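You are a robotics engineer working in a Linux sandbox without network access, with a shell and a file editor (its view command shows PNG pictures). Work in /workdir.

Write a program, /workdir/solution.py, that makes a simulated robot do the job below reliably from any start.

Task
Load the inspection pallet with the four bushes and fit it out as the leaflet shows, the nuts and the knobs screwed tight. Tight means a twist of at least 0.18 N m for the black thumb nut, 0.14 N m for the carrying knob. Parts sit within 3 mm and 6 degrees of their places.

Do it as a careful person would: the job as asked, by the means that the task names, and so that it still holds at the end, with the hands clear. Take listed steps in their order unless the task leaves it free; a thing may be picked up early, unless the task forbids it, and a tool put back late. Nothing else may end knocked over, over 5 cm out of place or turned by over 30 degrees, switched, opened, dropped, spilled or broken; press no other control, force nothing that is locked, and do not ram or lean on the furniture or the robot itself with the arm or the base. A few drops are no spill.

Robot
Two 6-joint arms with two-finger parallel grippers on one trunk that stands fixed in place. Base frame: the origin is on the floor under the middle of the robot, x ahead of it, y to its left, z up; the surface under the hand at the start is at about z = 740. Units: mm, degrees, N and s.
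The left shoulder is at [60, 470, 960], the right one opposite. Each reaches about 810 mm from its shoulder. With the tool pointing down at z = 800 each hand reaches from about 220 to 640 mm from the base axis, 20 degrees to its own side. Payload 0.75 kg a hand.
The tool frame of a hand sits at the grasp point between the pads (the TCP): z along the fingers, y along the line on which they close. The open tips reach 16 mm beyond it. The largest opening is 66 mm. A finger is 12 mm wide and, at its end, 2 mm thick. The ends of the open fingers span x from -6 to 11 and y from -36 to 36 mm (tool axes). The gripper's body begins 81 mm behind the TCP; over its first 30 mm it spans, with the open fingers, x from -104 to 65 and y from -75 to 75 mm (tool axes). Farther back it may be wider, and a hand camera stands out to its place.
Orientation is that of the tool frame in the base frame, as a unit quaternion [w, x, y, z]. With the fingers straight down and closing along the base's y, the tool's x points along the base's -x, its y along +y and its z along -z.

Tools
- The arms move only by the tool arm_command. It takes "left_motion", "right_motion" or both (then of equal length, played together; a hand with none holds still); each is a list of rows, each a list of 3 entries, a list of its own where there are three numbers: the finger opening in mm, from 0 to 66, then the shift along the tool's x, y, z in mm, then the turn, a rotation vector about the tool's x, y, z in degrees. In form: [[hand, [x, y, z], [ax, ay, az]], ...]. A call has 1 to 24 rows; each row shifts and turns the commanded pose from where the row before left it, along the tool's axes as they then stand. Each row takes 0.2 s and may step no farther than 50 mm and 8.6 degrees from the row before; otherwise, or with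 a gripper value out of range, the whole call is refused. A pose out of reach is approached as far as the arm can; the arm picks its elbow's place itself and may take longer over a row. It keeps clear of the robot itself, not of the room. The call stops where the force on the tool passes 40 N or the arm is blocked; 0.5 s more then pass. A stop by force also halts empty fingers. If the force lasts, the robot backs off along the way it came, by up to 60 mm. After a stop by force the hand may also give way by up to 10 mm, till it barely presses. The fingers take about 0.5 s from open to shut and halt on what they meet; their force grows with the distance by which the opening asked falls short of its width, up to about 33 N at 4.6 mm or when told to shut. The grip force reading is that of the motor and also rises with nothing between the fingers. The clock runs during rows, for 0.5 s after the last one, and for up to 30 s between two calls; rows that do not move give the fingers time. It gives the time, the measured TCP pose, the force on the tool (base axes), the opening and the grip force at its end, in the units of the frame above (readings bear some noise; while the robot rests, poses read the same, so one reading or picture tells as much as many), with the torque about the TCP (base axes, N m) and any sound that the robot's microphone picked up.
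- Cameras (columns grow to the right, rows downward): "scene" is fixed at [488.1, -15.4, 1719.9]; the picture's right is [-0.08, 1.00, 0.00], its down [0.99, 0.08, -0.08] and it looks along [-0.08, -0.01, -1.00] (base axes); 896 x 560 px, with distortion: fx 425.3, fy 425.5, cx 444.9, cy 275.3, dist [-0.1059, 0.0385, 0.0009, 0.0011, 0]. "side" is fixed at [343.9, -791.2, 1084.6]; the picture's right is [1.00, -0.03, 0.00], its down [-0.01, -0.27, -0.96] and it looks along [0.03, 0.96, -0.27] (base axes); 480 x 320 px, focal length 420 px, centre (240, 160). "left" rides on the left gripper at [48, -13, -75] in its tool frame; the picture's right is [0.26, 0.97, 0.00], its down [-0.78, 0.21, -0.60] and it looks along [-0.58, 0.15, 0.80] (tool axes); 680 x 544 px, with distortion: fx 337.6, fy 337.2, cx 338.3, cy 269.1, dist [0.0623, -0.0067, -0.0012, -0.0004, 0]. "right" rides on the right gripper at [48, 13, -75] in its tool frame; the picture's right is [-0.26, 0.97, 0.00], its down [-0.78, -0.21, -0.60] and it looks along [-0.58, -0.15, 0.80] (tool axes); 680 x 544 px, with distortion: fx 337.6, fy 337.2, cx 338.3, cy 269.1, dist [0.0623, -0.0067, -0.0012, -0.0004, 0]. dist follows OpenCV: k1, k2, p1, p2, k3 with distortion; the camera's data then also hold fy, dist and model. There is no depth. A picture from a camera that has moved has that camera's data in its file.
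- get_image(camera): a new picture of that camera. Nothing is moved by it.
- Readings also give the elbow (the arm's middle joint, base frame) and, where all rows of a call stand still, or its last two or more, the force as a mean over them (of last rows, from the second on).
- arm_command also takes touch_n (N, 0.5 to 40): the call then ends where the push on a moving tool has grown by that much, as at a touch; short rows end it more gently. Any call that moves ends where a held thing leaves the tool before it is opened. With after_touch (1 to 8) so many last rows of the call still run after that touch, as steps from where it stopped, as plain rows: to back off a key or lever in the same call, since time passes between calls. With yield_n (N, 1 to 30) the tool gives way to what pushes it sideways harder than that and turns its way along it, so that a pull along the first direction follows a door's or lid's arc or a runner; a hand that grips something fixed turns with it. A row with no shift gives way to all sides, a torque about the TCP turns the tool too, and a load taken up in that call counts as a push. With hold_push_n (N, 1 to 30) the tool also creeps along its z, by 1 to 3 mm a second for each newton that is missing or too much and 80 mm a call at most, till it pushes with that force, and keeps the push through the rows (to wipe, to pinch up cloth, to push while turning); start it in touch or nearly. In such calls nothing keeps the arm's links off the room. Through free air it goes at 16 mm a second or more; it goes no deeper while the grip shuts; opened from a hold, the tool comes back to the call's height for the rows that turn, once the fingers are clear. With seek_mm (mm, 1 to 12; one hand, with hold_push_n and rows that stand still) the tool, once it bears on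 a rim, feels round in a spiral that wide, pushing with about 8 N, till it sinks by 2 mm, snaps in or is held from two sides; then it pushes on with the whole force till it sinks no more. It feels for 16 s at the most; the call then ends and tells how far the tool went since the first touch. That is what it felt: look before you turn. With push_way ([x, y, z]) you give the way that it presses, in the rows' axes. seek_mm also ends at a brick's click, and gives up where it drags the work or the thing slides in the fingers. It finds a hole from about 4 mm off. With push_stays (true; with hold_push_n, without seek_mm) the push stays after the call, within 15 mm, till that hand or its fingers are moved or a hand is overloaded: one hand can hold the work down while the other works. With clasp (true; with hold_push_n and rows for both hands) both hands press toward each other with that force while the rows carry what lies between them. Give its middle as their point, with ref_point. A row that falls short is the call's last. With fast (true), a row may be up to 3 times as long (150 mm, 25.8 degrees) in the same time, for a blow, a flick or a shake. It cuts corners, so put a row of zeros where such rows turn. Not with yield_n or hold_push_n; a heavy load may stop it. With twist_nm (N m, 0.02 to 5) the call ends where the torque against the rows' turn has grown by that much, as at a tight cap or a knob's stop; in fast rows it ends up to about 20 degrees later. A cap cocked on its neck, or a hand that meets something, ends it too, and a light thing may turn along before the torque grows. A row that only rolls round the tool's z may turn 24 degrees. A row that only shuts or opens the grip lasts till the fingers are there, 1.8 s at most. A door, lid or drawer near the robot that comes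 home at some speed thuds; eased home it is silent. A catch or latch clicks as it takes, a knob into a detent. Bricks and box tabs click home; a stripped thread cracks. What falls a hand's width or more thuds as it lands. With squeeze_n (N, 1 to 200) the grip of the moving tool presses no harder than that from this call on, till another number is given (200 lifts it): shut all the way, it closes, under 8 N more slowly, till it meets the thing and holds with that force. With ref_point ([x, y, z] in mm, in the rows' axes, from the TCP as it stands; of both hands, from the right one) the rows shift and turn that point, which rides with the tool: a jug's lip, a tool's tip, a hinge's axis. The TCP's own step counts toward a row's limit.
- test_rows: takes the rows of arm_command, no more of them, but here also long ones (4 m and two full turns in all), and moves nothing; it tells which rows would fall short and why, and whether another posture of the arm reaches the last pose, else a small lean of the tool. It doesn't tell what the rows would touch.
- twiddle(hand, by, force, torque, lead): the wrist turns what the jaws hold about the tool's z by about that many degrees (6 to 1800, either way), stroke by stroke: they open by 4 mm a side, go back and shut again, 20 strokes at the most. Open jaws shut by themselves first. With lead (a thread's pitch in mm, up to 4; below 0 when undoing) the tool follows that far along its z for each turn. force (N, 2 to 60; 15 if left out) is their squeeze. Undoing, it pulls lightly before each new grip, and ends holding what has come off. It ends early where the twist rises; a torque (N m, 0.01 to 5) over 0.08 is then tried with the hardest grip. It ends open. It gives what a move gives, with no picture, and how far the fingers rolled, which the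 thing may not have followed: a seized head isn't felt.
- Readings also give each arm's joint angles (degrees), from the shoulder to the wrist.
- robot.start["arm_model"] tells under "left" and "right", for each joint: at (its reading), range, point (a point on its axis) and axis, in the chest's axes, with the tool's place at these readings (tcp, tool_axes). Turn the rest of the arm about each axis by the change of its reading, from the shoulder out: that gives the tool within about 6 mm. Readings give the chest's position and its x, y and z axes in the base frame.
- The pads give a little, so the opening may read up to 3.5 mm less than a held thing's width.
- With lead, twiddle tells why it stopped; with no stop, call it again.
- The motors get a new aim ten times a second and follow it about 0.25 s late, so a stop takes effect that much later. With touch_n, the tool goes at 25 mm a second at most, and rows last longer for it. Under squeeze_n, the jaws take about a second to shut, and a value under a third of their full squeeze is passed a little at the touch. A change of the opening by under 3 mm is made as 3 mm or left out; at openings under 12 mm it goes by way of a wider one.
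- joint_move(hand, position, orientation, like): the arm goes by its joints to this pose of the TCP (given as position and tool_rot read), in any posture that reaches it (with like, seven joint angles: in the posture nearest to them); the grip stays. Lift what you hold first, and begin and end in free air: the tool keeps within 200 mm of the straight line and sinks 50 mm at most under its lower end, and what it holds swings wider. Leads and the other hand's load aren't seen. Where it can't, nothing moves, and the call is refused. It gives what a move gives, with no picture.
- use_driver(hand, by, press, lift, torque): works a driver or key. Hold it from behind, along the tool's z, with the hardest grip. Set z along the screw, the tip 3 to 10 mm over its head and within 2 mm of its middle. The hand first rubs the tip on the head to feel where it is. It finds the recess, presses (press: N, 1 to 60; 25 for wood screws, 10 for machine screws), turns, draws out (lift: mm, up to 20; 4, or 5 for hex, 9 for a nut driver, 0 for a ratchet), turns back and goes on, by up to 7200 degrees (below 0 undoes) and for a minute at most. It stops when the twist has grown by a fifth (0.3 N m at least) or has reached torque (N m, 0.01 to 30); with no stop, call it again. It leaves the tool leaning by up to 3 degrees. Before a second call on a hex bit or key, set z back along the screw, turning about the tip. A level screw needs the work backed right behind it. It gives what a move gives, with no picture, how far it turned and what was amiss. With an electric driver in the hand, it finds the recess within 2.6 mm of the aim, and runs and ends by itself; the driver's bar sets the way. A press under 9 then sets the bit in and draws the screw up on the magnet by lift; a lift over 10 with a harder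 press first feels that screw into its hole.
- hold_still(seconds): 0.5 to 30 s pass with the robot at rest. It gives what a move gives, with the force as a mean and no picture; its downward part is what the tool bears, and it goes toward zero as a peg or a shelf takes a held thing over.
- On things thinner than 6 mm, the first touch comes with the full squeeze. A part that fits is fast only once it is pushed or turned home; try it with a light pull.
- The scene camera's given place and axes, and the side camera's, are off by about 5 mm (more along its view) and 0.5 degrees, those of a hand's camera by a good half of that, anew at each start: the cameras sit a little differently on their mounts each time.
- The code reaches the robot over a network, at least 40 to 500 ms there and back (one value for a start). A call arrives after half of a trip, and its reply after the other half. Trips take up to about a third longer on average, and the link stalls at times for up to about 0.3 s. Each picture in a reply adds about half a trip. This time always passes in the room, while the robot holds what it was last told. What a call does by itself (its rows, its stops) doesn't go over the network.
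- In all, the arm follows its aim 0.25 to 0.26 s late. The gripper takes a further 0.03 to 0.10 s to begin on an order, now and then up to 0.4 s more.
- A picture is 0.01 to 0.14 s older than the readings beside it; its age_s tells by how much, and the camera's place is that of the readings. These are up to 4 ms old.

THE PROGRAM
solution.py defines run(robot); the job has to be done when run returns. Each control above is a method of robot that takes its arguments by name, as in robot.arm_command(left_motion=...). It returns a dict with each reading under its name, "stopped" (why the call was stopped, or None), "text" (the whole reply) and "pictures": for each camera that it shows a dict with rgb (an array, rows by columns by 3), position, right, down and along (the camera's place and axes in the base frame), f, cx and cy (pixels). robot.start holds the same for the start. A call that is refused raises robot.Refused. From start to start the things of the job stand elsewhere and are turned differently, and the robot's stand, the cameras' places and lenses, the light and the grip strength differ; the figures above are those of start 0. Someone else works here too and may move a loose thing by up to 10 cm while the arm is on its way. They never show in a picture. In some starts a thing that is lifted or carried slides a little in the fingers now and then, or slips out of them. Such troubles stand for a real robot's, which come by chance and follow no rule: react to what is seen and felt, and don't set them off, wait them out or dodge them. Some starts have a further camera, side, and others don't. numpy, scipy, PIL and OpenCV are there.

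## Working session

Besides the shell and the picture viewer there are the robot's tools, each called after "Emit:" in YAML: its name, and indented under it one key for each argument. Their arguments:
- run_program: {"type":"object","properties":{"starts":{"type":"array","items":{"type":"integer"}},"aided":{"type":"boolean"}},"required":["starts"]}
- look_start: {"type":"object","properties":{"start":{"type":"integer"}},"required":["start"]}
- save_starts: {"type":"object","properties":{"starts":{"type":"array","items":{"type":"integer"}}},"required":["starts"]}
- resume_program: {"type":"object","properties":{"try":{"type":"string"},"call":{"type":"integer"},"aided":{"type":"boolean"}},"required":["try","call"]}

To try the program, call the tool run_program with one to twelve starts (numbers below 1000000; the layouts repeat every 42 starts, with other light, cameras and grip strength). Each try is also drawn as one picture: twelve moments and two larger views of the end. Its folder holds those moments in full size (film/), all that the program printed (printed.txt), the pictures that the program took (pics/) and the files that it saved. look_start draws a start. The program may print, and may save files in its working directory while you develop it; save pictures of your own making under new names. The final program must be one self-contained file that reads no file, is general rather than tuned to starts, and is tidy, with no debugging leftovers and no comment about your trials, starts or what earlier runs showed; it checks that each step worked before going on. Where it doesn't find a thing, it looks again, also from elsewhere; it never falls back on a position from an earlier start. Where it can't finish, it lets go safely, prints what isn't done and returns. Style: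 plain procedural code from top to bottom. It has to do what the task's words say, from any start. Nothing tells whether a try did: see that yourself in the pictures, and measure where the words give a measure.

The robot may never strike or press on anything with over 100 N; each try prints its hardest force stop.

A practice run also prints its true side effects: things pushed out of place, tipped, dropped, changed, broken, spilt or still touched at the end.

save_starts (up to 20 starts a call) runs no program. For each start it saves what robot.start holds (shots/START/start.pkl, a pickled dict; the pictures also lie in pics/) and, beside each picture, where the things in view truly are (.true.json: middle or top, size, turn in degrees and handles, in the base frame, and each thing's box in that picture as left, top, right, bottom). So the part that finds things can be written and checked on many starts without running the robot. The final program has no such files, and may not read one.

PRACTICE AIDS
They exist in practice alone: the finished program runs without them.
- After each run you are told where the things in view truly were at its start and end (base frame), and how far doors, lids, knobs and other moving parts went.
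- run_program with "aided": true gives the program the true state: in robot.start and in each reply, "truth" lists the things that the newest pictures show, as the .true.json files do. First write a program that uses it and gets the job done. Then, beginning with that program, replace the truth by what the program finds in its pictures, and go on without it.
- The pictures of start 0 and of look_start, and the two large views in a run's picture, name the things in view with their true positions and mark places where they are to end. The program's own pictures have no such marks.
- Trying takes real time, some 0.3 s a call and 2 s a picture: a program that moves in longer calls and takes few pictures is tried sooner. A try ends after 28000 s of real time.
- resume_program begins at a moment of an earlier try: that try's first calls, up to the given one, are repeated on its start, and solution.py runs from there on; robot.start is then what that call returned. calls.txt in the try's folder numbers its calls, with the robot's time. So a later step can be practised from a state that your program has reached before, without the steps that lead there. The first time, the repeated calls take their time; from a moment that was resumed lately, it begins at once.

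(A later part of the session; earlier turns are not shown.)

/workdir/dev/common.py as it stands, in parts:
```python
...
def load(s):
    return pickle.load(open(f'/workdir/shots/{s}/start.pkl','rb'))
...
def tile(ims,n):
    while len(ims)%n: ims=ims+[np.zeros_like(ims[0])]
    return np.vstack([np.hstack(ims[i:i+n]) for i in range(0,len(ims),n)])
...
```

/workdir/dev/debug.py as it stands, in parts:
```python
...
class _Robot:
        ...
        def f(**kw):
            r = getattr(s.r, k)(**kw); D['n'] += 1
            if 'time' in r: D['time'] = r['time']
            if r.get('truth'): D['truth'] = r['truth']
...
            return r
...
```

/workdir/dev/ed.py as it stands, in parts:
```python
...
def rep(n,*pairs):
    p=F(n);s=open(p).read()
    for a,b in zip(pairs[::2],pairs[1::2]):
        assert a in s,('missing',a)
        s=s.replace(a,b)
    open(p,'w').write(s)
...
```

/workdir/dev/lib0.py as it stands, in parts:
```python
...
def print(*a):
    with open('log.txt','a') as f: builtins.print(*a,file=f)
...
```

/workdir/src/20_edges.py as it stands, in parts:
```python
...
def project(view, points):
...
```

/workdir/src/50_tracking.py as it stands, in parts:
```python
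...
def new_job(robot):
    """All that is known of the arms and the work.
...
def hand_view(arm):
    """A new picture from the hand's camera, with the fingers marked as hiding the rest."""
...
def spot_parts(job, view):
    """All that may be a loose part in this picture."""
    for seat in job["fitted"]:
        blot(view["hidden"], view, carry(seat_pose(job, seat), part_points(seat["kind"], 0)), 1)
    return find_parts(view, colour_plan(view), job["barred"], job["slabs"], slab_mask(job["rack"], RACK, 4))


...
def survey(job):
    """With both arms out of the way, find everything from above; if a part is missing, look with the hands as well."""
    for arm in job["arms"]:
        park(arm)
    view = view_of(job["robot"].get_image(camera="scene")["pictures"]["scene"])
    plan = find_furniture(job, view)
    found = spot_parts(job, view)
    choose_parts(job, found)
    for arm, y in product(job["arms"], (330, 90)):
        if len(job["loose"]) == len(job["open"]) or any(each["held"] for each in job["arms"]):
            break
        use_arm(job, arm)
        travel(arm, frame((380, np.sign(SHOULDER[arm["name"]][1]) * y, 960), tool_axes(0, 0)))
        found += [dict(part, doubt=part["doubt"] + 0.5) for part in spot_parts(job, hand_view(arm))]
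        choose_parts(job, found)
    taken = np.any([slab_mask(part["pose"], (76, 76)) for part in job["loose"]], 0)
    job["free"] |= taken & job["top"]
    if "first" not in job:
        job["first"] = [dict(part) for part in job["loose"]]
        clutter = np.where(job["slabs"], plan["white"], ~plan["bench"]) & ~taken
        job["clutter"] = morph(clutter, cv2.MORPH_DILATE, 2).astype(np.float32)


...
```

```bash
cd /workdir; cat src/70_handling.py dev/debug.py
```

```text
# ---------------------------------------------------------------- taking and fitting parts

def take(job, plan):
    """Look at the part, grip it and lift it; but leave it if it turns out to need another plan."""
    arm, part = plan["arm"], plan["part"]
    kind, tilt = part["kind"], tilt_of(part["pose"])
    across = plan["take"] - heading(part["pose"][:, 0])

    def goal(above):
        return raised(grip_pose(part["pose"], plan["height"], heading(part["pose"][:, 0]) + across, plan["lean"]), above)

    def seen_from(back):
        travel(arm, shifted(goal(clear + 12), -back * goal(0)[:3, 2]))
        return search_part(hand_view(arm), part)

    clear = carry(part["pose"], part_points(kind))[:, 2].max() - carry(part["pose"], (0, 0, plan["height"]))[2] + 14
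    arm["opening"] = min(plan["width"] + 26, 66)
    job["loose"] = [other for other in job["loose"] if other is not part]
    if not (seen_from(28) or seen_from(70)):
        job["misses"].append(part)
        raise Trouble(f"the {kind} is not where it was")
    if "seat" not in part and count_as_fitted(job, part):
        return
    if abs(tilt_of(part["pose"]) - tilt) > 15:
        job["loose"].append(part)
        return
    arm["opening"] = min(plan["width"] + (20 if kind == "knob" else 14), 66)
    travel(arm, goal(clear), goal(clear)[2, 3])
    if not (track_part(hand_view(arm), part, 1.5, 6) or track_part(hand_view(arm), part, 5, 40)):
        raise Trouble(f"the {kind} is not where it was")
    settle(arm, goal(clear), 2.5, 8)
    steer(arm, goal(3), 4)
    for _ in range(4):
        settle(arm, goal(0), 1.0, 1.5)
        set_grip(arm, 0)
        if norm(miss_of(arm, goal(-0.5))) < 3 and grips(arm, plan["width"]):
            break
        if reading(arm, "opening") < plan["width"] / 2:
            raise Trouble(f"the {kind} was gone when the fingers closed")
        set_grip(arm, plan["width"] + 12)
    else:
        raise Trouble(f"the fingers did not close well on the {kind}")
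    in_hand = inv(true_pose(arm)) @ part["pose"]
    in_hand[1, 3] -= carry(in_hand, (0, 0, plan["height"]))[1]
    arm["held"] = dict(plan, kind=kind, pose=in_hand)
    follow(arm, line_to(arm, raised(true_pose(arm), 22), 4))


def count_as_fitted(job, part):
    """If the part is seen to sit in an open seat, close that seat."""
    kind = part["kind"]
    for seat in open_seats(job, kind):
        place = inv(seat_pose(job, seat)) @ part["pose"]
        askew = fallen(place) or kind == "clamp" and abs(wrapped(heading(place[:, 0]), 180)) > 4
        if norm(place[:2, 3]) < 4.5 and place[2, 3] < rest_height(seat) + 3 and not askew:
            job["open"] = [other for other in job["open"] if other is not seat]
            job["fitted"].append(seat)
            return True
    return False


def rest_height(seat):
    """How far over its seat a part rests: a threaded one is higher until it has been turned down."""
    if seat["kind"] not in THREADS or not seat["entry"]:
        return 0.0
    return max(THREADS[seat["kind"]]["start"] - THREADS[seat["kind"]]["pitch"] * seat["turned"] / 360, 0)


def grips(arm, width):
    return -5.5 < reading(arm, "opening") - width < 2


def holding_pose(arm, target, yaw):
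    """The tool pose that sets the held part at the target, with the fingers heading about this way."""
    from_part = inv(arm["held"]["pose"])
    spin = wrapped(yaw + 90 - heading(target[:, 0]) - heading(from_part[:, 1]))
    if arm["held"]["kind"] == "clamp":
        spin = 180 * round(spin / 180)
    return target @ upright(0, 0, 0, spin) @ from_part


def feel_in(arm, goal, entry):
    """Bring the held part down on the mouth of its seat, and slide it towards the middle while it rests on the rim."""
    for _ in range(5):
        miss = miss_of(arm, goal)
        over = -miss[2] - entry
        if over < -2:
            return
        follow(arm, [fine_joints(arm, (miss[0], miss[1], -np.clip(over + 2, 2, 4)))], False, 2.0 * (over < 0.7))


def lower(arm):
    """Lower the tool until it bears on something."""
    path = [fine_joints(arm, (0, 0, -depth)) for depth in np.arange(1.5, 5, 1.5)]
    path += [joints_for(arm, raised(true_pose(arm, path[-1]), -depth)) for depth in np.arange(1.5, 40, 1.5)]
    aims = aims_for(arm, path)
    for first in range(0, len(aims), 2):
        before = working_point(arm)[2]
        play(arm, aims[first:first + 2])
        log('    down', first * 1.5 + 3, working_point(arm), state(arm))  # DBG
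        if reading(arm, "ft_force")[2] > (4.5 if before - working_point(arm)[2] < 0.8 else 9):
            return


def put(job, arm, seat, yaw):
    """Bring the held part over the seat, line it up by the pictures and lower it in; where it sticks, try again."""
    kind, entry = seat["kind"], seat["entry"]

    def goal(above):
        return raised(holding_pose(arm, seat_pose(job, seat), yaw), above)

    def look():
        view = hand_view(arm)
        track_held(arm, view)
        return track_pallet(job, arm, view)

    travel(arm, goal(entry + 32))
    if not look() and entry:
        log('S resight', D['n'])  # DBG
        survey(job)
        sight_pallet(job, arm)
        travel(arm, goal(entry + 32))
    steer(arm, goal(entry + 10))
    for offset in np.vstack([np.zeros((2, 3)), 1.0 * ring(4), 1.8 * ring(6)]):
        look()
        steer(arm, shifted(goal(entry + 5), offset))
        settle(arm, shifted(goal(entry + 3), offset), 0.7)
        if entry:
            feel_in(arm, shifted(goal(0), offset), entry)
        lower(arm)
        look()
        above = -miss_of(arm, goal(0))[2]
        log('S put', D['n'], kind, offset, 'above %.1f' % above, truth_near(job, seat))  # DBG
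        if not entry or -4 < above < (entry - 1.2 if kind in THREADS else 3):
            return
        steer(arm, raised(true_pose(arm), entry + 8 - above), 3)
    raise Trouble(f"the {kind} does not go in")


def let_go(arm, wider=14):
    """Take the push off and open the fingers."""
    follow(arm, [arm["joints"]], False)
    set_grip(arm, reading(arm, "opening") + wider)
    arm["held"], arm["point"] = None, PINCH


def leave(job, arm, seat):
    """Let go of the part, draw the hand up and see where the part has come to rest."""
    kind = seat["kind"]
    let_go(arm, 18 if kind in THREADS else 14)
    for clear in (22, 40, 65):
        top = carry(seat_pose(job, seat), part_points(kind))[:, 2].max()
        steer(arm, raised(true_pose(arm), top + rest_height(seat) + clear - working_point(arm)[2]))
        view = hand_view(arm)
        track_pallet(job, arm, view)
        part = {"kind": kind, "pose": raised(seat_pose(job, seat), rest_height(seat))}
        if track_part(view, part, clear / 15, clear // 3):
            log('S done', D['n'], kind, clear, (inv(seat_pose(job, seat)) @ part['pose'])[:3, 3], truth_near(job, seat))  # DBG
            return part
    raise Trouble(f"the {kind} is not where it was put")


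# ---------------------------------------------------------------- screwing

def stance(arm):
    """The heading and the lean of the tool."""
    pose = true_pose(arm)
    ahead = heading(pose[:3, 3] - SHOULDER[arm["name"]])
    return np.array([ahead + wrapped(heading(pose[:, 1]) - 90 - ahead), -np.degrees(np.arcsin(pose[2, 0]))])


def stroke(arm, seat, angle, step, push=0.0, limit=None):
    """Turn what the fingers hold clockwise about its stud. Tells whether the twist rose to the limit (N m)."""
    begin, centre, before = true_pose(arm), working_point(arm), stance(arm)[0]
    path = [joints_for(arm, twist(np.r_[0, 0, 0, 0, 0, -each], centre) @ begin)
            for each in np.linspace(0, angle, int(angle / step) + 2)[1:]]
    reached = play(arm, aims_for(arm, path), twist_nm=limit) if limit else follow(arm, path, False, push)
    seat["turned"] += wrapped(before - stance(arm)[0])
    log('S stroke', D['n'], limit, reached, round(seat["turned"]), 'tw %.2f' % felt_twist(arm), carry(inv(seat_pose(job_of(), seat)), working_point(arm)).round(1), state(arm), truth_near(job_of(), seat))  # DBG
    return reached


def start_thread(arm, seat):
    """Turn the held part a little on its stud, so that the thread takes."""
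    for _ in range(3):
        stroke(arm, seat, FIRST_TURN / 3, 3, push=3.0)
        if arm["joints"][2] < 34:
            break


def reach_for(job, seat, plan):
    """Bring the open hand over a threaded part."""
    arm = plan["arm"]
    height, _, width, _ = PARTS[seat["kind"]]["grips"][0]
    use_arm(job, arm)
    arm["opening"] = width + 16
    travel(arm, grip_pose(seat_pose(job, seat), height + 30, plan["first"], plan["lean"]), TRANSIT - 20)
    if not track_pallet(job, arm, hand_view(arm)):
        sight_pallet(job, arm)
        travel(arm, grip_pose(seat_pose(job, seat), height + 30, plan["first"], plan["lean"]))


def regrip(job, seat, plan):
    """Swing the open fingers back round a threaded part, look at it, and grip it again."""
    arm, kind, first = plan["arm"], seat["kind"], (plan["first"], plan["lean"])
    height, _, width, _ = PARTS[kind]["grips"][0]
    way = np.linspace(stance(arm), first, int(np.abs(first - stance(arm)).max() / (8 - plan["lean"] / 12)) + 2)
    follow(arm, [joints_for(arm, grip_pose(seat_pose(job, seat), rest_height(seat) + height + 5, *each)) for each in way],
           not arm["astray"])
    view = hand_view(arm)
    track_pallet(job, arm, view)
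    part = {"kind": kind, "pose": raised(seat_pose(job, seat), rest_height(seat))}
    track_part(view, part, 1.5, 6)
    if plan["height"] < 0:
        steer(arm, grip_pose(part["pose"], plan["height"] + 3, *first), 3)
    settle(arm, grip_pose(part["pose"], plan["height"], *first), 1.2, 1.8)
    set_grip(arm, 0)
    if not grips(arm, width):
        raise Trouble(f"the fingers did not close on the {kind}")


def run_down(job, seat, plan):
    """Turn a threaded part down to its seat."""
    sweep = plan["first"] - plan["last"]
    pieces = int(sweep / max(110 - 4 * plan["lean"], 30)) + 1
    reach_for(job, seat, plan)
    while rest_height(seat) > 0.1:
        regrip(job, seat, plan)
        for _ in range(pieces):
            if rest_height(seat) > 0.1:
                stroke(plan["arm"], seat, sweep / pieces, max(8 - plan["lean"] / 5, 3))
        let_go(plan["arm"], 17)


def twist_to(job, seat, plan, limit, most):
    """Turn a threaded part on, by so many degrees at most, until its twist rises to the limit. Tells whether it did."""
    sweep = min(plan["first"] - plan["last"], 54)
    plan = dict(plan, first=(plan["first"] + plan["last"] + sweep) / 2)
    reach_for(job, seat, plan)
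    for _ in range(int(most / sweep)):
        regrip(job, seat, plan)
        reached = stroke(plan["arm"], seat, sweep, min(sweep / 12, 3), limit=limit)
        let_go(plan["arm"], 20)
        if reached:
            return True
    return False


def screw_down(job, seat):
    """Run a threaded part down and twist it well beyond what makes it tight, or as hard as the fingers can."""
    kind, tight = seat["kind"], THREADS[seat["kind"]]["tight"]
    plan = plan_strokes(job, seat)
    log('S strokes', plan['arm']['name'], plan['lean'], plan['first'] - plan['last'])  # DBG
    run_down(job, seat, plan)
    if not twist_to(job, seat, plan, 0.55 * tight, 720):
        raise Trouble(f"the {kind} does not come to a stop")
    deep = plan_deep_strokes(job, seat) if kind == "nut" else dict(plan, cost=0)
    log('S deep', deep['arm']['name'], deep['lean'], deep['cost'])  # DBG
    if not (deep["cost"] < 55 and all(twist_to(job, seat, deep, 1.5 * tight, 120) for _ in range(2))):
        twist_to(job, seat, plan, 3 * tight, 380)
        if not twist_to(job, seat, plan, tight, 110):
            print(f"The fingers slip on a {kind} before its twist reads {tight} N m.")
    seat["tight"] = True


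# ======== development wrappers (never in the final file)
import builtins, pickle, time as _time, glob as _glob, traceback as _tb, os as _os
np.set_printoptions(suppress=True, linewidth=220, precision=2)
D = {'n': 0, 'job': None, 'pic': 0, 't0': _time.time(), 'truth': None}
def log(*a):
    with open('log.txt', 'a') as f: builtins.print(*a, file=f)
def _extra(r):
    return [l for l in r['text'].split('\n') if l and not l.startswith(('left_', 'right_', 'chest', 'time')) and 'allow' not in l]
class _Robot:
    def __init__(s, r): s.r = r; s.start = r.start; s.Refused = r.Refused; D['time'] = r.start['time']
    def __getattr__(s, k):
        def f(**kw):
            r = getattr(s.r, k)(**kw); D['n'] += 1
            if 'time' in r: D['time'] = r['time']
            if r.get('truth'): D['truth'] = r['truth']
            if k != 'get_image' and (_extra(r) or r.get('stopped')) and 'torque grew' not in str(r.get('stopped')): log('   !', D['n'], k, r.get('stopped'), _extra(r)); D['bad'] = D.get('bad', 0) + 1
            if D.get('bad', 0) > 40 or D['n'] > int(OPT.get('cap', 1800)): raise SystemError('bad')
            return r
        return f
def _wrap(name):
    def deco(f):
        old = globals()[name]; globals()[name] = lambda *a, **k: f(old, *a, **k)
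    return deco
def truth_near(job, seat):
    T = D['truth']
    if not T: return ''
    D['pal'] = next((t for t in T if 'pallet' in t['name']), D.get('pal'))
    if not D['pal']: return ''
    p = D['pal']; yaw = job['errors'][20] + wrapped(p['yaw'] - job['errors'][20], 180)
    back = inv(upright(*p['centre'][:2], DECK, yaw)); out = []
    for kind in [seat['kind']] + ['clamp'] * (seat['kind'] == 'nut'):
        c = [(np.r_[carry(back, t['centre'])[:2], t['foot_top_z'][0] - DECK - PARTS[kind]['foot']] - seat['place'][:3, 3], t) for t in T if kind in t['name']]
        if c and min(norm(e[0]) for e in c) < 40:
            d, t = min(c, key=lambda e: norm(e[0])); out.append('TRUE %s yaw %.0f tilt %s' % (d.round(1), wrapped(t['yaw'] - yaw), t.get('tilt')) if not out else 'cl %.0f' % wrapped(t['yaw'] - yaw - 90, 180))
    return ' '.join(out) + ' pal %.0f %.0f %.0f' % (*p['centre'][:2], p['yaw'])
def state(arm):
    return 'F %s T %s g %.1f/%.0f' % (reading(arm, 'ft_force'), reading(arm, 'wrist_torque'), reading(arm, 'opening'), reading(arm, 'grip_force'))
@_wrap('follow')
def _(old, arm, path, learn=True, *k):
    b = arm['joints']; pa = np.maximum(path, LEAST_JOINTS); A = aims_for(arm, pa); d0 = arm['droop'].copy()
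    try: return old(arm, path, learn, *k)
    finally:
        with open('moves.pkl', 'ab') as f: pickle.dump(dict(n=D['n'], hand=arm['name'], learn=learn, begin=b, path=pa[-4:], count=len(pa), aim=A[-1], rest=pa[-1] - d0, end=arm['joints'], F=reading(arm, 'ft_force'), T=reading(arm, 'wrist_torque')), f)
        g = true_pose(arm, path[-1]); t = true_pose(arm)
        log('  go' if learn else '  push', D['n'], arm['name'][0], carry(g, arm['point']).round(1), 'miss', miss_of(arm, g), 'rot %.1f' % norm(turn_of(g[:3, :3] @ t[:3, :3].T)), state(arm), '|', arm['droop'], '%.2f' % arm['friction'][1], arm['joints'].round(), len(path))
@_wrap('set_grip')
def _(old, arm, o):
    old(arm, o); log('  grip', D['n'], o, state(arm))
@_wrap('hand_view')
def _(old, arm):
    v = old(arm); v['tag'] = '%04d' % D['n']; v['im'] = (255 * (v['rgb'] / 255) ** .7).astype(np.uint8); D['arm'] = arm; return v
@_wrap('best_fit')
def _(old, view, shape, pose, pivot, spread, hidden, *a, **k):
    r = old(view, shape, pose, pivot, spread, hidden, *a, **k)
    if a[0] == 24 and r['share'] < 0.62: return r
    who = [f.name for f in _tb.extract_stack() if f.name not in ('_', '<lambda>')][-1]
    log('   fit', D['n'], who, r['change'], 'hits', r['hits'], 'share %.2f' % r['share'], 'sd', np.sqrt(np.diag(r['spread'])))
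    if 'im' in view:
        if 'marks' in r:
            for p, h in zip(r['marks'][2], r['marks'][1]): cv2.circle(view['im'], tuple(p.round().astype(int).tolist()), 1, (0, 255, 0) if h else (255, 0, 255), -1)
        cv2.imwrite('o%s.jpg' % view['tag'], view['im'][..., ::-1])
        with open('fits.pkl', 'ab') as f:
            pickle.dump(dict(n=D['n'], who=who, kind=D.get('kind'), cam=view['pose'], mount=D['arm']['mount'], hand=D['arm']['name'], opening=float(reading(D['arm'], 'opening')), prior=pose, pose=r['pose'], share=r['share'], hits=r['hits']), f)
    return r
@_wrap('track_held')
def _(old, arm, view):
    r = old(arm, view); h = arm['held']; w = true_pose(arm) @ h['pose']; l = inv(pallet_pose(D['job'])) @ w
    log('   held', h['kind'], 'grip pt', carry(h['pose'], (0, 0, h['height'])), 'axis', np.degrees(np.arcsin(h['pose'][:2, 2])), 'on pallet', l[:3, 3], 'tilt %.1f' % tilt_of(l)); return r
@_wrap('track_pallet')
def _(old, job, arm, *a, **k):
    D['job'] = job; b = inv(pallet_pose(job)) @ true_pose(arm); r = old(job, arm, *a, **k); c = inv(pallet_pose(job)) @ true_pose(arm)
    log('   pallet', r, 'moved', twist_of(c @ inv(b), carry(b, arm['point'])), 'point', carry(c, arm['point']), '|', arm['errors'], job['errors'][18:]); return r
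@_wrap('track_part')
def _(old, view, part, *a, **k):
    r = old(view, part, *a, **k); (r or a[1] != 24) and log('   part', part['kind'], '%.0f' % r, 'tilt %.0f' % tilt_of(part['pose']), part['pose'][:3, 3], 'on pallet', (inv(pallet_pose(D['job'])) @ part['pose'])[:3, 3]); return r
@_wrap('plan_part')
def _(old, job, kind, *a):
    t = _time.time(); p = old(job, kind, *a); D['kind'] = kind
    if p['cost'] == np.inf: log('SPLAN none', kind); return p
    log('SPLAN', D['n'], kind, 'RELAY' * ('then' in p), p['width'], p['arm']['name'], 'cost %.0f lean %d take %.0f put %.0f' % (p['cost'], p['lean'], p['take'], p['put']), p['part']['pose'][:3, 3].round(), round(tilt_of(p['part']['pose'])), '->', p['seat']['place'][:3, 3].round(), round(tilt_of(p['seat']['place'])), '%.1fs' % (_time.time() - t)); return p
@_wrap('survey')
def _(old, job, *a):
    D['job'] = job; r = old(job, *a); log('SURVEY', D['n'], job['errors'][18:], [(p['kind'], p['pose'][:2, 3].round().tolist(), round(float(p.get('doubt', 0)), 1), 'S' * bool(p.get('strayed'))) for p in job['loose']], [(f[:2, 3].round(), round(heading(f[:, 0])), round(w)) for f, w in job['boards']]); return r
def _save(job):
    j = dict(job, robot=None, arms=[dict(a, robot=None, reply={k: v for k, v in a['reply'].items() if k != 'pictures'}) for a in job['arms']])
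    pickle.dump(j, open('job_%04d.pkl' % D['n'], 'wb')) if not any(a['held'] for a in job['arms']) else 0
@_wrap('fit_next')
def _(old, job, *a):
    _save(job); log('STEP', D['n'], job['open'][0]['kind'], 'sim %.0f real %.0f' % (D['time'], _time.time() - D['t0']))
    if job['open'][0]['kind'] == OPT.get('stop'): raise SystemError('stop')
    return old(job, *a)
@_wrap('new_job')
def _(old, robot):
    if robot.start['time'] < 1 or not OPT.get('resume'):
        job = D['job'] = old(robot); return job
    job = pickle.load(open(OPT['resume'], 'rb')); job['robot'] = robot; D['job'] = job; D['n'] = int(OPT['resume'][-8:-4])
    for a in job['arms']: a.update(robot=robot, reply=robot.start, errors=job['errors'][a['first']:a['first'] + 9])
    return job
@_wrap('take_stock')
def _(old, job):
    old(job)
    if 'only' in OPT and not job.get('cut'):
        job['open'] = [s for s in job['open'] if s['kind'] in OPT['only']]; job['cut'] = 1
def job_of(): return D['job']
def felt_twist(arm):
    axis = true_pose(arm)[:3, 2]
    return reading(arm, "wrist_torque") @ axis / axis[2]
@_wrap('run')
def _(old, robot):
    try: (globals().get('experiment') or old)(_Robot(robot))
    except SystemError: pass
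    except Exception: log(_tb.format_exc()); builtins.print(_tb.format_exc()[-400:])
    log('END', D['n'], 'sim %.0f real %.0f' % (D['time'], _time.time() - D['t0']))
```

```bash
cd /workdir; cat src/20_edges.py; cat dev/t_survey.py dev/t_plan.py dev/P.sh; ls dev; ls runs | tail -50
```

```text
# ---------------------------------------------------------------- fitting shapes to pictures

def view_of(picture, pose=None):
    """A picture with its lens and the camera's pose (columns: right, down, along)."""
    if pose is None:
        pose = frame(picture["position"], np.array([picture[k] for k in ("right", "down", "along")]).T)
    return {"pose": pose, "rgb": cv2.GaussianBlur(picture["rgb"].astype(np.float32), (0, 0), 0.7),
            "focal": np.array([picture["f"], picture.get("fy", picture["f"])]),
            "centre": np.array([picture["cx"], picture["cy"]]), "dist": picture.get("dist", np.zeros(5)),
            "hidden": np.zeros(picture["rgb"].shape[:2], np.uint8)}


def project(view, points):
    local = (np.asarray(points, float) - view["pose"][:3, 3]) @ view["pose"][:3, :3]
    depth = np.maximum(local[..., 2], 0.55 * np.hypot(local[..., 0], local[..., 1]) + 1e-6)
    x, y = local[..., 0] / depth, local[..., 1] / depth
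    k1, k2, p1, p2, k3 = view["dist"]
    r = x * x + y * y
    gain = 1 + r * (k1 + r * (k2 + r * k3))
    bent = np.stack([x * gain + 2 * p1 * x * y + p2 * (r + 2 * x * x),
                     y * gain + 2 * p2 * x * y + p1 * (r + 2 * y * y)], -1)
    return bent * view["focal"] + view["centre"]


def sample(image, pixels, outside=0):
    return cv2.remap(image, pixels.astype(np.float32), None, cv2.INTER_LINEAR,
                     borderMode=cv2.BORDER_CONSTANT, borderValue=outside)


def blot(mask, view, points, margin=2):
    """Mark the outline round the points in the mask."""
    hull = cv2.convexHull(project(view, points).round().astype(np.int32))
    cv2.fillConvexPoly(mask, hull, 255)
    cv2.polylines(mask, [hull], True, 255, 2 * margin)


def edges(points, along, outward, channel, signed=True):
    """Edge samples as rows: point, tangent, outward way, channel that falls outwards, whether it must fall."""
    columns = [np.broadcast_to(np.asarray(c, float), np.shape(points)) for c in (points, along, outward, channel)]
    return np.hstack(columns + [np.full((len(points), 1), float(signed))])


def circle_edges(centre, radius, channel, count=36, signed=True):
    out = ring(count)
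    return edges(centre + radius * out, np.cross((0, 0, 1), out), out, channel, signed)


def line_edges(start, end, outward, channel, count, signed=True):
    way = np.subtract(end, start)
    return edges(start + np.outer((np.arange(count) + 0.5) / count, way), way / norm(way), outward, channel, signed)


def flank_edges(foot, radius, height, eye, channel, count, signed=True):
    """The two flanks of an upright cylinder as the eye sees them."""
    towards = (eye - foot) * (1, 1, 0)
    far = max(norm(towards), radius + 0.1)
    sides = []
    for sign in (1, -1):
        out = turn((0, 0, sign * np.degrees(np.arccos(radius / far)))) @ towards / max(norm(towards), 1e-6)
        start = foot + radius * out
        sides.append(line_edges(start, start + (0, 0, height), out, channel, count, signed))
    return np.vstack(sides)


def moved_edges(pose, model):
    axes = pose[:3, :3].T
    return np.hstack([carry(pose, model[:, :3]), model[:, 3:6] @ axes, model[:, 6:9] @ axes, model[:, 9:]])


def solid(kind, points):
    """Whether points, in the part's frame, lie inside it."""
    if kind == "clamp":
        return (np.abs(points - (0, 0, 5)) < (24.7, 8.7, 4.8)).all(-1)
    radius, height = np.array(PROFILE[kind]).T
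    return norm(points[..., :2], axis=-1) < np.interp(points[..., 2], height, radius, left=0, right=0) - 0.15


def unblocked(kind, model, eye, outline):
    """The samples that the part itself does not hide; with outline, only those on its silhouette."""
    rays = eye - model[:, :3]
    rays /= norm(rays, axis=1)[:, None]
    steps = np.geomspace(1.0, 40, 16)
    steps = np.r_[steps, -steps] if outline else steps
    return model[~solid(kind, model[:, None, :3] + steps[:, None] * rays[:, None]).any(1)]


def part_edges(kind, eye, lowest=-99):
    """The edges of a part that show from the eye, both in the part's frame."""
    up = np.array([0.0, 0.0, 1.0])
    outline, inner = [], []
    if kind == "clamp":
        for sign in (1, -1):
            for z in (0.2, 9.8):
                outline.append(line_edges((-22, 8.8 * sign, z), (22, 8.8 * sign, z), (0, sign, z - 5), RED, 24))
                outline.append(line_edges((24.8 * sign, -6.5, z), (24.8 * sign, 6.5, z), (sign, 0, z - 5), RED, 14))
        inner.append(circle_edges(9.8 * up, BORE["clamp"], -RED, 28))
    elif kind == "ball":
        towards = eye - BALL_Z * up
        far = norm(towards)
        facing = Rotation.align_vectors([towards], [up])[0].as_matrix()
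        limb = circle_edges(up * BALL_R ** 2 / far, BALL_R * np.sqrt(1 - (BALL_R / far) ** 2), LIGHT, 56, lowest == 0)
        outline.append(moved_edges(frame(BALL_Z * up, facing), limb))
        radius, height = PROFILE[kind][4]
        inner.append(circle_edges(height * up, radius, LIGHT, 44, lowest == 0))
        inner.append(circle_edges(0 * up, radius, LIGHT, 36, signed=False))
        if lowest < 0:
            radius, height = PROFILE[kind][1]
            outline.append(circle_edges(height * up, radius, LIGHT, 28, signed=False))
            if towards[2] < 0.6 * far:
                outline.append(flank_edges(height * up, radius, -height, eye, LIGHT, 12, signed=False))
                outline.append(flank_edges(0 * up, *PROFILE[kind][4], eye, LIGHT, 14, signed=False))
    elif kind == "bush":
        inner.append(circle_edges(21.9 * up, 21.9, LIGHT, 72, signed=False))
        inner.append(circle_edges(22 * up, BORE["bush"], -LIGHT, 40))
        outline.append(circle_edges(0.1 * up, 21.9, LIGHT, 72, signed=False))
    else:
        channel = {"mandrel": BLUE, "knob": YELLOW, "nut": -LIGHT}[kind]
        profile = [step for step in PROFILE[kind] if step[1] >= max(lowest, 0)]
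        for radius, height in profile:
            outline.append(circle_edges(height * up, radius, channel, int(4 * radius)))
        for (radius, low), (next_radius, high) in zip(profile, profile[1:]):
            if radius == next_radius:
                outline.append(flank_edges(low * up, radius, high - low, eye, channel, int(0.7 * (high - low)) + 1))
        if kind == "nut":
            inner.append(circle_edges(14 * up, BORE["nut"], -LIGHT, 24))
        else:
            inner += [circle_edges(profile[i][1] * up, profile[i][0], LIGHT, 36, signed=False)
                      for i in ((-1, -4) if kind == "mandrel" else (-1, -2))]
    seen = [unblocked(kind, np.vstack(group), eye, group is outline) for group in (outline, inner) if group]
    if outline and kind != "ball":
        rim = seen[0]
        across = np.cross(rim[:, 3:6], eye - rim[:, :3])
        middle = (0, 0, 5) if kind == "clamp" else rim[:, :3] * up
        rim[:, 6:9] = across * np.sign((across * (rim[:, :3] - middle)).sum(1))[:, None] / norm(across, axis=1)[:, None]
    return np.vstack(seen)


def edge_pixels(view, model, hidden):
    """Where the samples fall in the picture, their outward normals there and whether they can be seen."""
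    at = project(view, model[:, :3])
    along = project(view, model[:, :3] + 0.1 * model[:, 3:6]) - at
    normal = along[:, ::-1] * (1, -1) / (norm(along, axis=1)[:, None] + 1e-12)
    normal *= np.sign(((project(view, model[:, :3] + 0.1 * model[:, 6:9]) - at) * normal).sum(1))[:, None]
    inside = ((at > 4) & (at < np.array(hidden.shape[::-1]) - 5)).all(1)
    return at, normal, inside & (sample(hidden, at[None], 255)[0] == 0)


def find_edges(view, model, at, normal, reach, hidden):
    """For each sample, the offset along its normal of the likeliest edge within reach, and its strength."""
    steps = np.arange(-reach - 1.5, reach + 1.6, 0.5)
    line = at[:, None] + steps[:, None] * normal[:, None]
    side = (normal[:, ::-1] * (1, -1))[:, None]
    line = np.clip(line, 1, np.array(hidden.shape[::-1]) - 2)
    colours = sum(sample(view["rgb"], line + k * side) for k in (-1, 0, 1)) / 3
    change = colours[:, :-2] - colours[:, 2:]
    fall = np.where(model[:, 12:] > 0, (change * model[:, None, 9:12]).sum(-1), np.sqrt((change ** 2).mean(-1)))
    before, here, after = fall[:, :-2], fall[:, 1:-1], fall[:, 2:]
    peak = (here >= before) & (here > after) & (sample(hidden, line[:, 2:-2], 255) == 0)
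    merit = peak * np.maximum(here, 0) / (np.abs(here) + 8) * np.exp(-0.5 * (steps[2:-2] / reach) ** 2)
    pick = np.arange(len(at)), merit.argmax(1)
    fine = 0.25 * (before[pick] - after[pick]) / np.minimum(before[pick] - 2 * here[pick] + after[pick], -1e-6)
    return steps[2:-2][pick[1]] + np.clip(fine, -0.5, 0.5), here[pick] * peak[pick]


def fit_edges(view, shape, pose, pivot, spread, hidden, change=np.zeros(6), reaches=(9, 6, 4, 2.5, 2, 2)):
    """Move a shape from its expected pose onto the edges in the picture.

    shape(eye) gives the samples in the shape's frame; spread is the covariance of the twist about the pivot.
    """
    prior = inv(spread)
    result = {"pose": pose, "change": change, "spread": spread, "hits": 0, "share": 0.0, "merit": -1e9}
    for reach in reaches:
        now = twist(change, pivot) @ pose
        model = moved_edges(now, shape(carry(inv(now), view["pose"][:3, 3])))
        if len(model) < 12:
            return result
        at, normal, seen = edge_pixels(view, model, hidden)
        if seen.sum() < 12:
            return result
        model, at, normal = model[seen], at[seen], normal[seen]
        offset, strength = find_edges(view, model, at, normal, reach, hidden)
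        slope = np.stack([((project(view, model[:, :3] + 0.05 * e) - at) * normal).sum(1) / 0.05
                          for e in np.eye(3)], 1)
        slope = np.hstack([slope, np.radians(np.cross(model[:, :3] - pivot - change[:3], slope))])
        trust = np.clip((strength - 1.0) / 4, 0, 1)
        step = np.zeros(6)
        for scale in (1.0, 0.5, 0.3, 0.25):
            miss = offset - slope @ step
            weight = trust / (1 + (miss / (scale * reach)) ** 2) ** 2 / max(0.8, 0.3 * reach) ** 2
            knowledge = (slope.T * weight) @ slope + prior
            step = np.linalg.solve(knowledge, slope.T @ (weight * offset) - prior @ change)
        change = change + step
    hits = (np.abs(offset - slope @ step) < 1.0) & (strength > 2.0)
    return {"pose": twist(change, pivot) @ pose, "change": change, "spread": inv(knowledge),
            "marks": (at + offset[:, None] * normal, hits, at, normal),  # DBG
            "hits": int(hits.sum()), "share": hits.mean(), "merit": hits.sum() - 0.5 * change @ prior @ change}


def best_fit(view, shape, pose, pivot, spread, hidden, tries, enough, reaches=(9, 6, 4, 2.5, 2, 2)):
    """The best of several fits begun at scattered poses; ends early once enough of the samples lie on edges."""
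    begins = np.random.default_rng(0).multivariate_normal(np.zeros(6), spread, tries)
    begins *= np.linspace(0, 1.2, tries)[:, None] ** 0.5
    best = None
    for count, begin in enumerate(begins):
        fit = fit_edges(view, shape, pose, pivot, spread, hidden, begin, reaches)
        if best is None or fit["merit"] > best["merit"]:
            best = fit
        if best["share"] >= enough and count >= tries // 5:
            break
    return best


def finger_edges(opening):
    """The outline of the two fingers, in the tool frame."""
    lines = []
    for side in (1, -1):
        def corner(x, y, z):
            return np.array([x, side * (opening / 2 + y), z])
        lines += [line_edges(corner(-19.8, 5.04, -34.5), corner(-2.84, 0.28, 12.7), (-1, -side, 0), -LIGHT, 24),
                  line_edges(corner(-0.8, 0, TIP_Z), corner(7, 0, TIP_Z), (0, 0, 1), -LIGHT, 10),
                  line_edges(corner(8.4, 2.75, 13.7), corner(14.4, 15.9, -16.4), (1, side, 0), -LIGHT, 24)]
    return np.vstack(lines)


def finger_points(opening, side):
    """Points all over the edges of one finger, in the tool frame."""
    heights = np.arange(TIP_Z, -66, -3.0)
    back, front, inner, outer = (np.interp(-heights, -FINGER[:, 0], column) for column in FINGER[:, 1:].T)
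    return np.vstack([np.stack([x, side * (opening / 2 + y), heights], 1)
                      for x in np.linspace(back, front, 6) for y in (inner, (inner + outer) / 2, outer)])


def part_points(kind, lowest=-99):
    """Points all round a part, in its own frame."""
    if kind == "clamp":
        return np.array([(x, y, z) for x in range(-25, 26, 5) for y in (-9, 0, 9) for z in (0, 10)], float)
    return np.vstack([radius * ring(16) + (0, 0, height) for radius, height in PROFILE[kind] if height >= lowest])


def pallet_edges(_eye):
    """The rim of the pallet's top and of its holes."""
    lines = [circle_edges((x, y, 0), radius, LIGHT, 24)
             for holes, radius in ((MANDREL_HOLES, 6.5), (BALL_HOLES, 5.45)) for x, y in holes]
    for sign in (1, -1):
        lines.append(line_edges((-113, 69.1 * sign, 0), (113, 69.1 * sign, 0), (0, sign, 0), -LIGHT, 70))
        lines.append(line_edges((117.1 * sign, -65, 0), (117.1 * sign, 65, 0), (sign, 0, 0), -LIGHT, 42))
    return np.vstack(lines)
import sys,time; sys.path.insert(0,'/workdir/dev')
exec(open('/workdir/dev/S.py').read())
from common import load,truth
import pickle
park=lambda a:None
def use_arm(*a): raise Exception("second look")
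out={}
for s in range(40):
    class R:
        start=load(s)
        def get_image(self,camera): return self.start
    job=new_job(R())
    job.setdefault("open",[])
    try: survey(job)
    except Exception as e: print(s,repr(e)); continue
    out[s]=[(p['kind'],p['pose'][:3,3],p['doubt']) for p in job['loose']]
pickle.dump(out,open(sys.argv[1],'wb'))
import sys,time; sys.path.insert(0,'/workdir/dev')
exec(open('/workdir/dev/S.py').read())
from common import load,truth
KN={'blue mandrel':('mandrel',760),'turned bush':('bush',740),'datum ball':('ball',760),'bridge clamp':('clamp',740),'black thumb nut':('nut',740),'carrying knob':('knob',740)}
park=lambda a:None
def mk(s):
    class R:
        start=load(s)
        def get_image(self,camera): return self.start
    job=new_job(R())
    job["open"] = [{"kind": kind, "place": upright(x, y, part["level"], 90),'entry':part['entry']} for kind, part in PARTS.items() for x, y in part["seats"]]
    try: survey(job)
    except Trouble as e: print(s,e); return
    job['boards']=[b for b in job['boards'] if b[0][0,3]>430 and abs(heading(b[0][:,0]))<35]
    T=truth(s); job['errors'][18:]=*T[0]['centre'][:2],T[0]['yaw']
    for cam in ('scene','left','right'):
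      for t in truth(s,cam):
        if t['name'] in KN:
            k,z=KN[t['name']]
            if not any(p['kind']==k and norm(p['pose'][:2,3]-t['centre'][:2])<20 for p in job['loose']): job['loose'].append({'kind':k,'pose':upright(*t['centre'][:2],z,t['yaw'])})
    return job
if __name__=='__main__':
  for s in map(int,sys.argv[1:]):
    job=mk(s); out=[]; t0=time.time()
    if job is None: continue
    while job['open']:
        kind=job['open'][0]['kind']
        try: p=plan_part(job,kind)
        except Trouble as e: out.append(kind[:2]+(':NONE' if 'reach' in str(e) else ':-')); job['fitted'].append(job['open'].pop(0)); continue
        job['loose']=[q for q in job['loose'] if q is not p['part']]
        w='%s%s%d/%d'%(kind[:2],p['arm']['name'][0].upper(),p['cost'],p['lean'])+('^' if p['width']==13 else '')
        seat=p.get('then',p['seat']); arm=p['arm']
        if 'then' in p: w+='RELAY'; arm=[a for a in job['arms'] if a is not arm][0]
        if kind in THREADS:
            try: l,a,b=plan_strokes(job,arm,seat,LEANS); w+='(%d:%d)'%(l,a-b)
            except Trouble: w+='(NO)'
        job['fitted'].append(seat); job['open']=[q for q in job['open'] if q is not seat]
        if p['cost']>50 or 'NO' in w or '^' in w or ('(' in w and a-b<95): out.append(w)
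    print(s,' '.join(out),'%.0fs'%(time.time()-t0),flush=True)
(python3 dev/t_plan.py $(seq 0 19) > /tmp/p3.txt 2>&1 & python3 dev/t_plan.py $(seq 20 39) > /tmp/p4.txt 2>&1; wait); cat /tmp/p3.txt /tmp/p4.txt | sed 's/ [a-z][a-z]:-//g; s/ [0-9]*s$//' | grep ' [a-z]'
L.sh
N.sh
P.sh
S.py
a.py
common.py
debug.py
done.py
e_nut.py
e_nut2.py
e_nut3.py
e_plant.py
ed.py
fing.py
geo0.py
geo1.py
kin.py
lib0.py
mont.py
palviews.pkl
sc0.py
shape.py
t_fing.py
t_fit.py
t_k.py
t_mv.py
t_mv2.py
t_mv3.py
t_pal.py
t_plan.py
t_q.py
t_scene.py
t_survey.py
t_why.py
tw.py
vis0.py
x_torque.py
005_start1
005_start17
005_start25
006_start11
006_start27
006_start6
007_start2
007_start25
007_start37
008_start2
008_start25
009_start25
010_start2
010_start25
010_start37
011_start2
012_start2
013_start2
014_start2
015_start2
016_start2
017_start2
018_start44
018_start86
019_start2
020_start13
020_start14
020_start25
020_start35
020_start44
020_start6
021_start1
021_start13
021_start14
021_start17
021_start2
021_start35
021_start37
021_start6
022_start13
022_start2
022_start35
022_start37
022_start6
023_start14
023_start2
023_start35
024_start13
024_start14
024_start2
```

```bash
cd /workdir; cat dev/S.py dev/common.py dev/ed.py dev/N.sh dev/L.sh; ls runs/021_start37/pics | grep scene; ls runs/02*_start*/pics/*_scene.png | wc -l; cat runs/021_start37/pics/$(ls runs/021_start37/pics | grep scene.json | head -1)
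```

```text
import glob
for _f in sorted(glob.glob('/workdir/src/[0-9]*.py')): exec(compile(open(_f).read(),_f,'exec'))
import pickle, json, numpy as np, cv2
def load(s):
    return pickle.load(open(f'/workdir/shots/{s}/start.pkl','rb'))
def truth(s,cam='scene'):
    return json.load(open(f'/workdir/shots/{s}/pics/000_{cam}.true.json'))['things']
def proj(p,P):
    P=np.asarray(P,float)
    R=np.array([p['right'],p['down'],p['along']])
    q=(P-np.array(p['position']))@R.T
    x=q[...,0]/q[...,2];y=q[...,1]/q[...,2]
    if 'dist' in p:
        k1,k2,p1,p2,k3=p['dist']
        r=x*x+y*y
        g=1+k1*r+k2*r*r+k3*r**3
        x,y=x*g+2*p1*x*y+p2*(r+2*x*x),y*g+p1*(r+2*y*y)+2*p2*x*y
    return np.stack([p['f']*x+p['cx'],p.get('fy',p['f'])*y+p['cy']],-1)
def ortho(p,x0,x1,y0,y1,z,s=1.0):
    xs=np.arange(x1,x0,-1/s);ys=np.arange(y1,y0,-1/s)
    X,Y=np.meshgrid(xs,ys,indexing='ij')
    uv=proj(p,np.stack([X,Y,np.full_like(X,z)],-1)).astype(np.float32)
    return cv2.remap(p['rgb'],uv[...,0],uv[...,1],cv2.INTER_CUBIC)
def save(n,im): cv2.imwrite('/workdir/v/'+n,np.ascontiguousarray(im[...,::-1]) if im.ndim==3 else im)
def tile(ims,n):
    while len(ims)%n: ims=ims+[np.zeros_like(ims[0])]
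    return np.vstack([np.hstack(ims[i:i+n]) for i in range(0,len(ims),n)])
def plot(series,title='',w=560,h=260):
    im=np.full((h,w,3),255,np.uint8);a=np.concatenate(series);lo,hi=a.min()-.02,a.max()+.02
    st=10**np.floor(np.log10((hi-lo)/1.5));st*=(hi-lo)/st>9 and 5 or 1
    Y=lambda v:(h-8-(np.asarray(v)-lo)/(hi-lo)*(h-28))
    for g in np.arange(np.ceil(lo/st)*st,hi,st):cv2.line(im,(35,int(Y(g))),(w,int(Y(g))),(220,220,220));cv2.putText(im,'%.2g'%round(g,6),(0,int(Y(g))+4),0,.38,(0,0,0))
    for s,c in zip(series,[(0,0,255),(255,0,0),(0,150,0),(0,0,0),(200,0,200)]):
        P=np.stack([np.linspace(38,w-5,len(s)),Y(s)],1).astype(np.int32);cv2.polylines(im,[P],False,c,1,cv2.LINE_AA)
        for p in P:cv2.circle(im,tuple(p.tolist()),2,c,-1)
    cv2.putText(im,title,(45,14),0,.5,(0,0,0));return im

def plot(n,Y,lim,tag='',w=760,h=200):
    import numpy as np,cv2
    im=np.full((h,w,3),255,np.uint8);n=np.array(n,float);X=((n-n.min())/(np.ptp(n)+1e-9)*(w-10)+5).astype(int)
    for g in (-.5,0,.5): cv2.line(im,(0,int(h/2-g*h/2)),(w,int(h/2-g*h/2)),(200,200,200))
    for c,y in zip([(0,0,220),(0,150,0),(220,0,0),(0,160,200),(160,0,160),(0,0,0)],np.array(Y).T):
        for a,b in zip(X,y): cv2.circle(im,(int(a),int(np.clip(h/2-b/lim*h/2,0,h-1))),1,c,-1)
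    cv2.rectangle(im,(0,0),(w-1,h-1),(0,0,0));cv2.putText(im,'%s +-%g n%d-%d'%(tag,lim,n.min(),n.max()),(4,14),0,.45,(0,0,0));return im
import glob
def F(n): return glob.glob(f'/workdir/src/{n}*.py')[0] if n[0].isdigit() else '/workdir/dev/'+n
def rep(n,*pairs):
    p=F(n);s=open(p).read()
    for a,b in zip(pairs[::2],pairs[1::2]):
        assert a in s,('missing',a)
        s=s.replace(a,b)
    open(p,'w').write(s)
def cut(n,a,b,new):
    p=F(n);s=open(p).read();i=s.index(a);j=s.index(b,i+1) if b else len(s)
    open(p,'w').write(s[:i]+new+s[j:])
grep -E "^S|!|Trace|Error|^END" /workdir/runs/$1/log.txt | grep -v "^SURVEY\|^STEP" | sed "s/ T \[[^]]*\]//; s/  */ /g; s/\.0,/,/g; s/\.0\]/]/g; s/\[ /[/g; s/ \]/]/g; s/\. / /g; s/\.\]/]/g; s/TRUE //" | cut -c1-${2:-170}
#!/bin/bash
# L.sh run from to : compact log lines between call numbers
awk -v a=$2 -v b=$3 '{if($2 ~ /^[0-9]+$/ && $1!="down") n=$2} n>=a && n<=b' /workdir/runs/$1/log.txt | sed 's/ T \[[^]]*\]//; s/ |.*//; s/ sd .*//; s/  */ /g; s/\[ /[/g; s/ \]/]/g' | cut -c1-${4:-200}
000_scene.json
000_scene.png
006_scene.json
006_scene.png
536_scene.json
536_scene.png
607_scene.json
607_scene.png
783_scene.json
783_scene.png
790_scene.json
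790_scene.png
797_scene.json
797_scene.png
804_scene.json
804_scene.png
127
{"position": [279.7, -11.8, 1744.5], "right": [-0.4005, -0.9163, 0.0], "down": [-0.901, 0.3938, -0.1818], "along": [0.1666, -0.0728, -0.9833], "f": 536.6, "cx": 444.9, "cy": 275.3, "fy": 536.9, "dist": [-0.1059, 0.0385, 0.0009, 0.0011, 0], "model": "radial", "age_s": 0.062}
```

```bash
cd /workdir; python3 - <<'E'
import sys; sys.path.insert(0,'dev')
from ed import *
rep('50','''        if len(job["loose"]) == len(job["open"]) or any(each["held"] for each in job["arms"]):
''','''        plain = [part for part in job["loose"] if part.get("doubt", 0) < 1.5]
        if len(plain) == len(job["open"]) or any(each["held"] for each in job["arms"]):
''')
E
cat > dev/t_sv2.py <<'E'
import sys,time,json,os; sys.path.insert(0,'/workdir/dev')
exec(open('/workdir/dev/S.py').read())
from common import load,truth
park=lambda a:None
class Second(Exception): pass
def use_arm(*a): raise Second()
def pic(f):
    p=json.load(open(f[:-4]+'.json')); p['rgb']=cv2.imread(f)[...,::-1].copy(); return p
def mk(run):
    s=int(run.split('start')[1])
    fs=sorted(glob.glob(f'/workdir/runs/{run}/pics/*_scene.png'),key=lambda f:int(os.path.basename(f).split('_')[0]))[1:]
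    class R:
        start=load(s%42); f=fs[0]
        def get_image(self,camera): return {'pictures':{'scene':pic(self.f)}}
    job=new_job(R())
    return job,fs
if __name__=='__main__':
  seen=set()
  for run in sorted(os.listdir('/workdir/runs'))[::-1]:
    s=run.split('start')[1]
    if s in seen: continue
    try: job,fs=mk(run)
    except IndexError: continue
    seen.add(s)
    try: survey(job); r=''
    except Second: r='SECOND'
    print(run,r,len(job['loose']),' '.join('%s%.1f'%(p['kind'][:2],p['doubt']) for p in job['loose'][-6:]))
E
python3 dev/t_sv2.py
```

```text
024_start2  17 nu0.2 nu0.2 ma0.3 cl0.3 ma0.3 ba0.4
024_start14  17 ba0.2 nu0.3 ma0.3 ma0.3 cl0.4 kn0.4
024_start13  17 ba0.1 bu0.2 bu0.2 nu0.2 ma0.3 ma0.3
023_start35  17 ba0.1 ma0.1 ma0.1 cl0.2 bu0.2 nu0.2
022_start6  17 ba0.1 ma0.2 ma0.2 ma0.2 nu0.2 cl0.5
022_start37  17 bu0.2 bu0.2 ba0.3 ma0.4 ma0.4 cl0.6
021_start17  17 ma0.2 bu0.2 ma0.2 nu0.2 ma0.3 cl0.4
021_start1  17 ma0.2 ba0.2 ma0.2 bu0.2 ma0.3 ma0.3
020_start44  17 ba0.2 ba0.2 nu0.2 ba0.4 ma0.4 ma0.4
020_start25  17 ma0.1 cl0.2 ma0.2 kn0.2 ma0.2 nu0.3
006_start27  17 ma0.2 ma0.2 ba0.2 ba0.2 nu0.2 cl0.3
006_start11  17 ba0.2 ma0.2 cl0.2 bu0.3 ma0.3 kn1.5
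004_start0 SECOND 13 ba0.1 bu0.2 bu0.2 kn0.4 cl0.6 ba1.7
```

```bash
cd /workdir; cat > /tmp/t1.py <<'E'
__name__='x'
exec(open('/workdir/dev/t_sv2.py').read())
from common import tile
ims=[]
for run in ['006_start11','021_start37','021_start13','021_start14','021_start1','021_start17']:
    job,fs=mk(run)
    try: survey(job)
    except Second: pass
    s=int(run.split('start')[1])
    for arm in job['arms']:
        job['robot'].get_image=lambda camera: job['robot'].start
        v=hand_view(arm)
        t=time.time(); found=spot_parts(job,v)
        out=[]
        for p in found:
            d=min([norm((q['pose']-p['pose'])[:2,3]) for q in job['loose'] if q['kind']==p['kind']])
            if p['doubt']<1.6: out.append('%s%.1f/%.0f'%(p['kind'][:2],p['doubt'],d))
        print(run,arm['name'],' '.join(out))
        im=v['rgb'].astype(np.uint8).copy()
        for p in found:
            u=project(v,p['pose'][:3,3]).astype(int); cv2.putText(im,'%s%.1f'%(p['kind'][:2],p['doubt']),tuple(u.tolist()),0,.6,(255,0,255),2)
        ims.append(cv2.resize(im,None,fx=.6,fy=.6))
cv2.imwrite('v/m.png',tile(ims,4)[...,::-1])
E
python3 /tmp/t1.py
```

```text
006_start11 left bu0.0/5 bu0.2/7 bu0.0/8 bu0.0/11 cl0.0/9 nu0.3/15
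006_start11 right ma1.5/19 ma0.1/17 ba0.8/18 ba0.8/17 ba0.1/16
021_start37 left bu0.3/30 nu0.2/27
021_start37 right ma0.5/28 bu0.6/23 bu0.0/25 cl0.1/26 nu0.3/20 nu0.2/20 kn0.5/27 kn0.1/30 ba0.4/30 ba0.4/29 ba1.2/41
021_start13 left bu0.1/21 bu0.0/18 bu0.7/18 cl0.2/18 nu1.3/285
021_start13 right ma0.2/18 ma0.4/23 ma0.4/17 ma0.7/22 nu0.2/33 ba0.5/44 ba0.1/20 ba0.4/19 ba0.3/21
021_start14 left bu0.0/12 bu0.0/10 bu0.1/10
021_start14 right ma0.3/14 ma0.3/16 ma0.6/14 ma0.2/15 cl0.1/13 nu1.5/185 nu1.6/63 nu0.2/18 nu1.2/12 kn0.7/17 kn0.3/12 ba0.1/18 ba0.4/15
021_start1 left bu0.2/9 bu0.0/6 bu0.5/5 bu0.2/4
021_start1 right ma0.4/26 ma0.4/31 ma0.8/26 ma0.5/30 cl0.3/21 cl0.4/27 nu0.3/22 nu0.9/22 kn0.1/34 ba0.1/22 ba0.2/28 ba0.4/26
021_start17 left bu0.2/24 bu0.2/24
021_start17 right ma0.6/37 ma0.4/29 ma0.5/38 ma0.8/28 cl0.4/22 nu0.2/27 nu0.7/149 nu0.8/24 kn0.1/28 kn1.3/27 ba0.4/33
```

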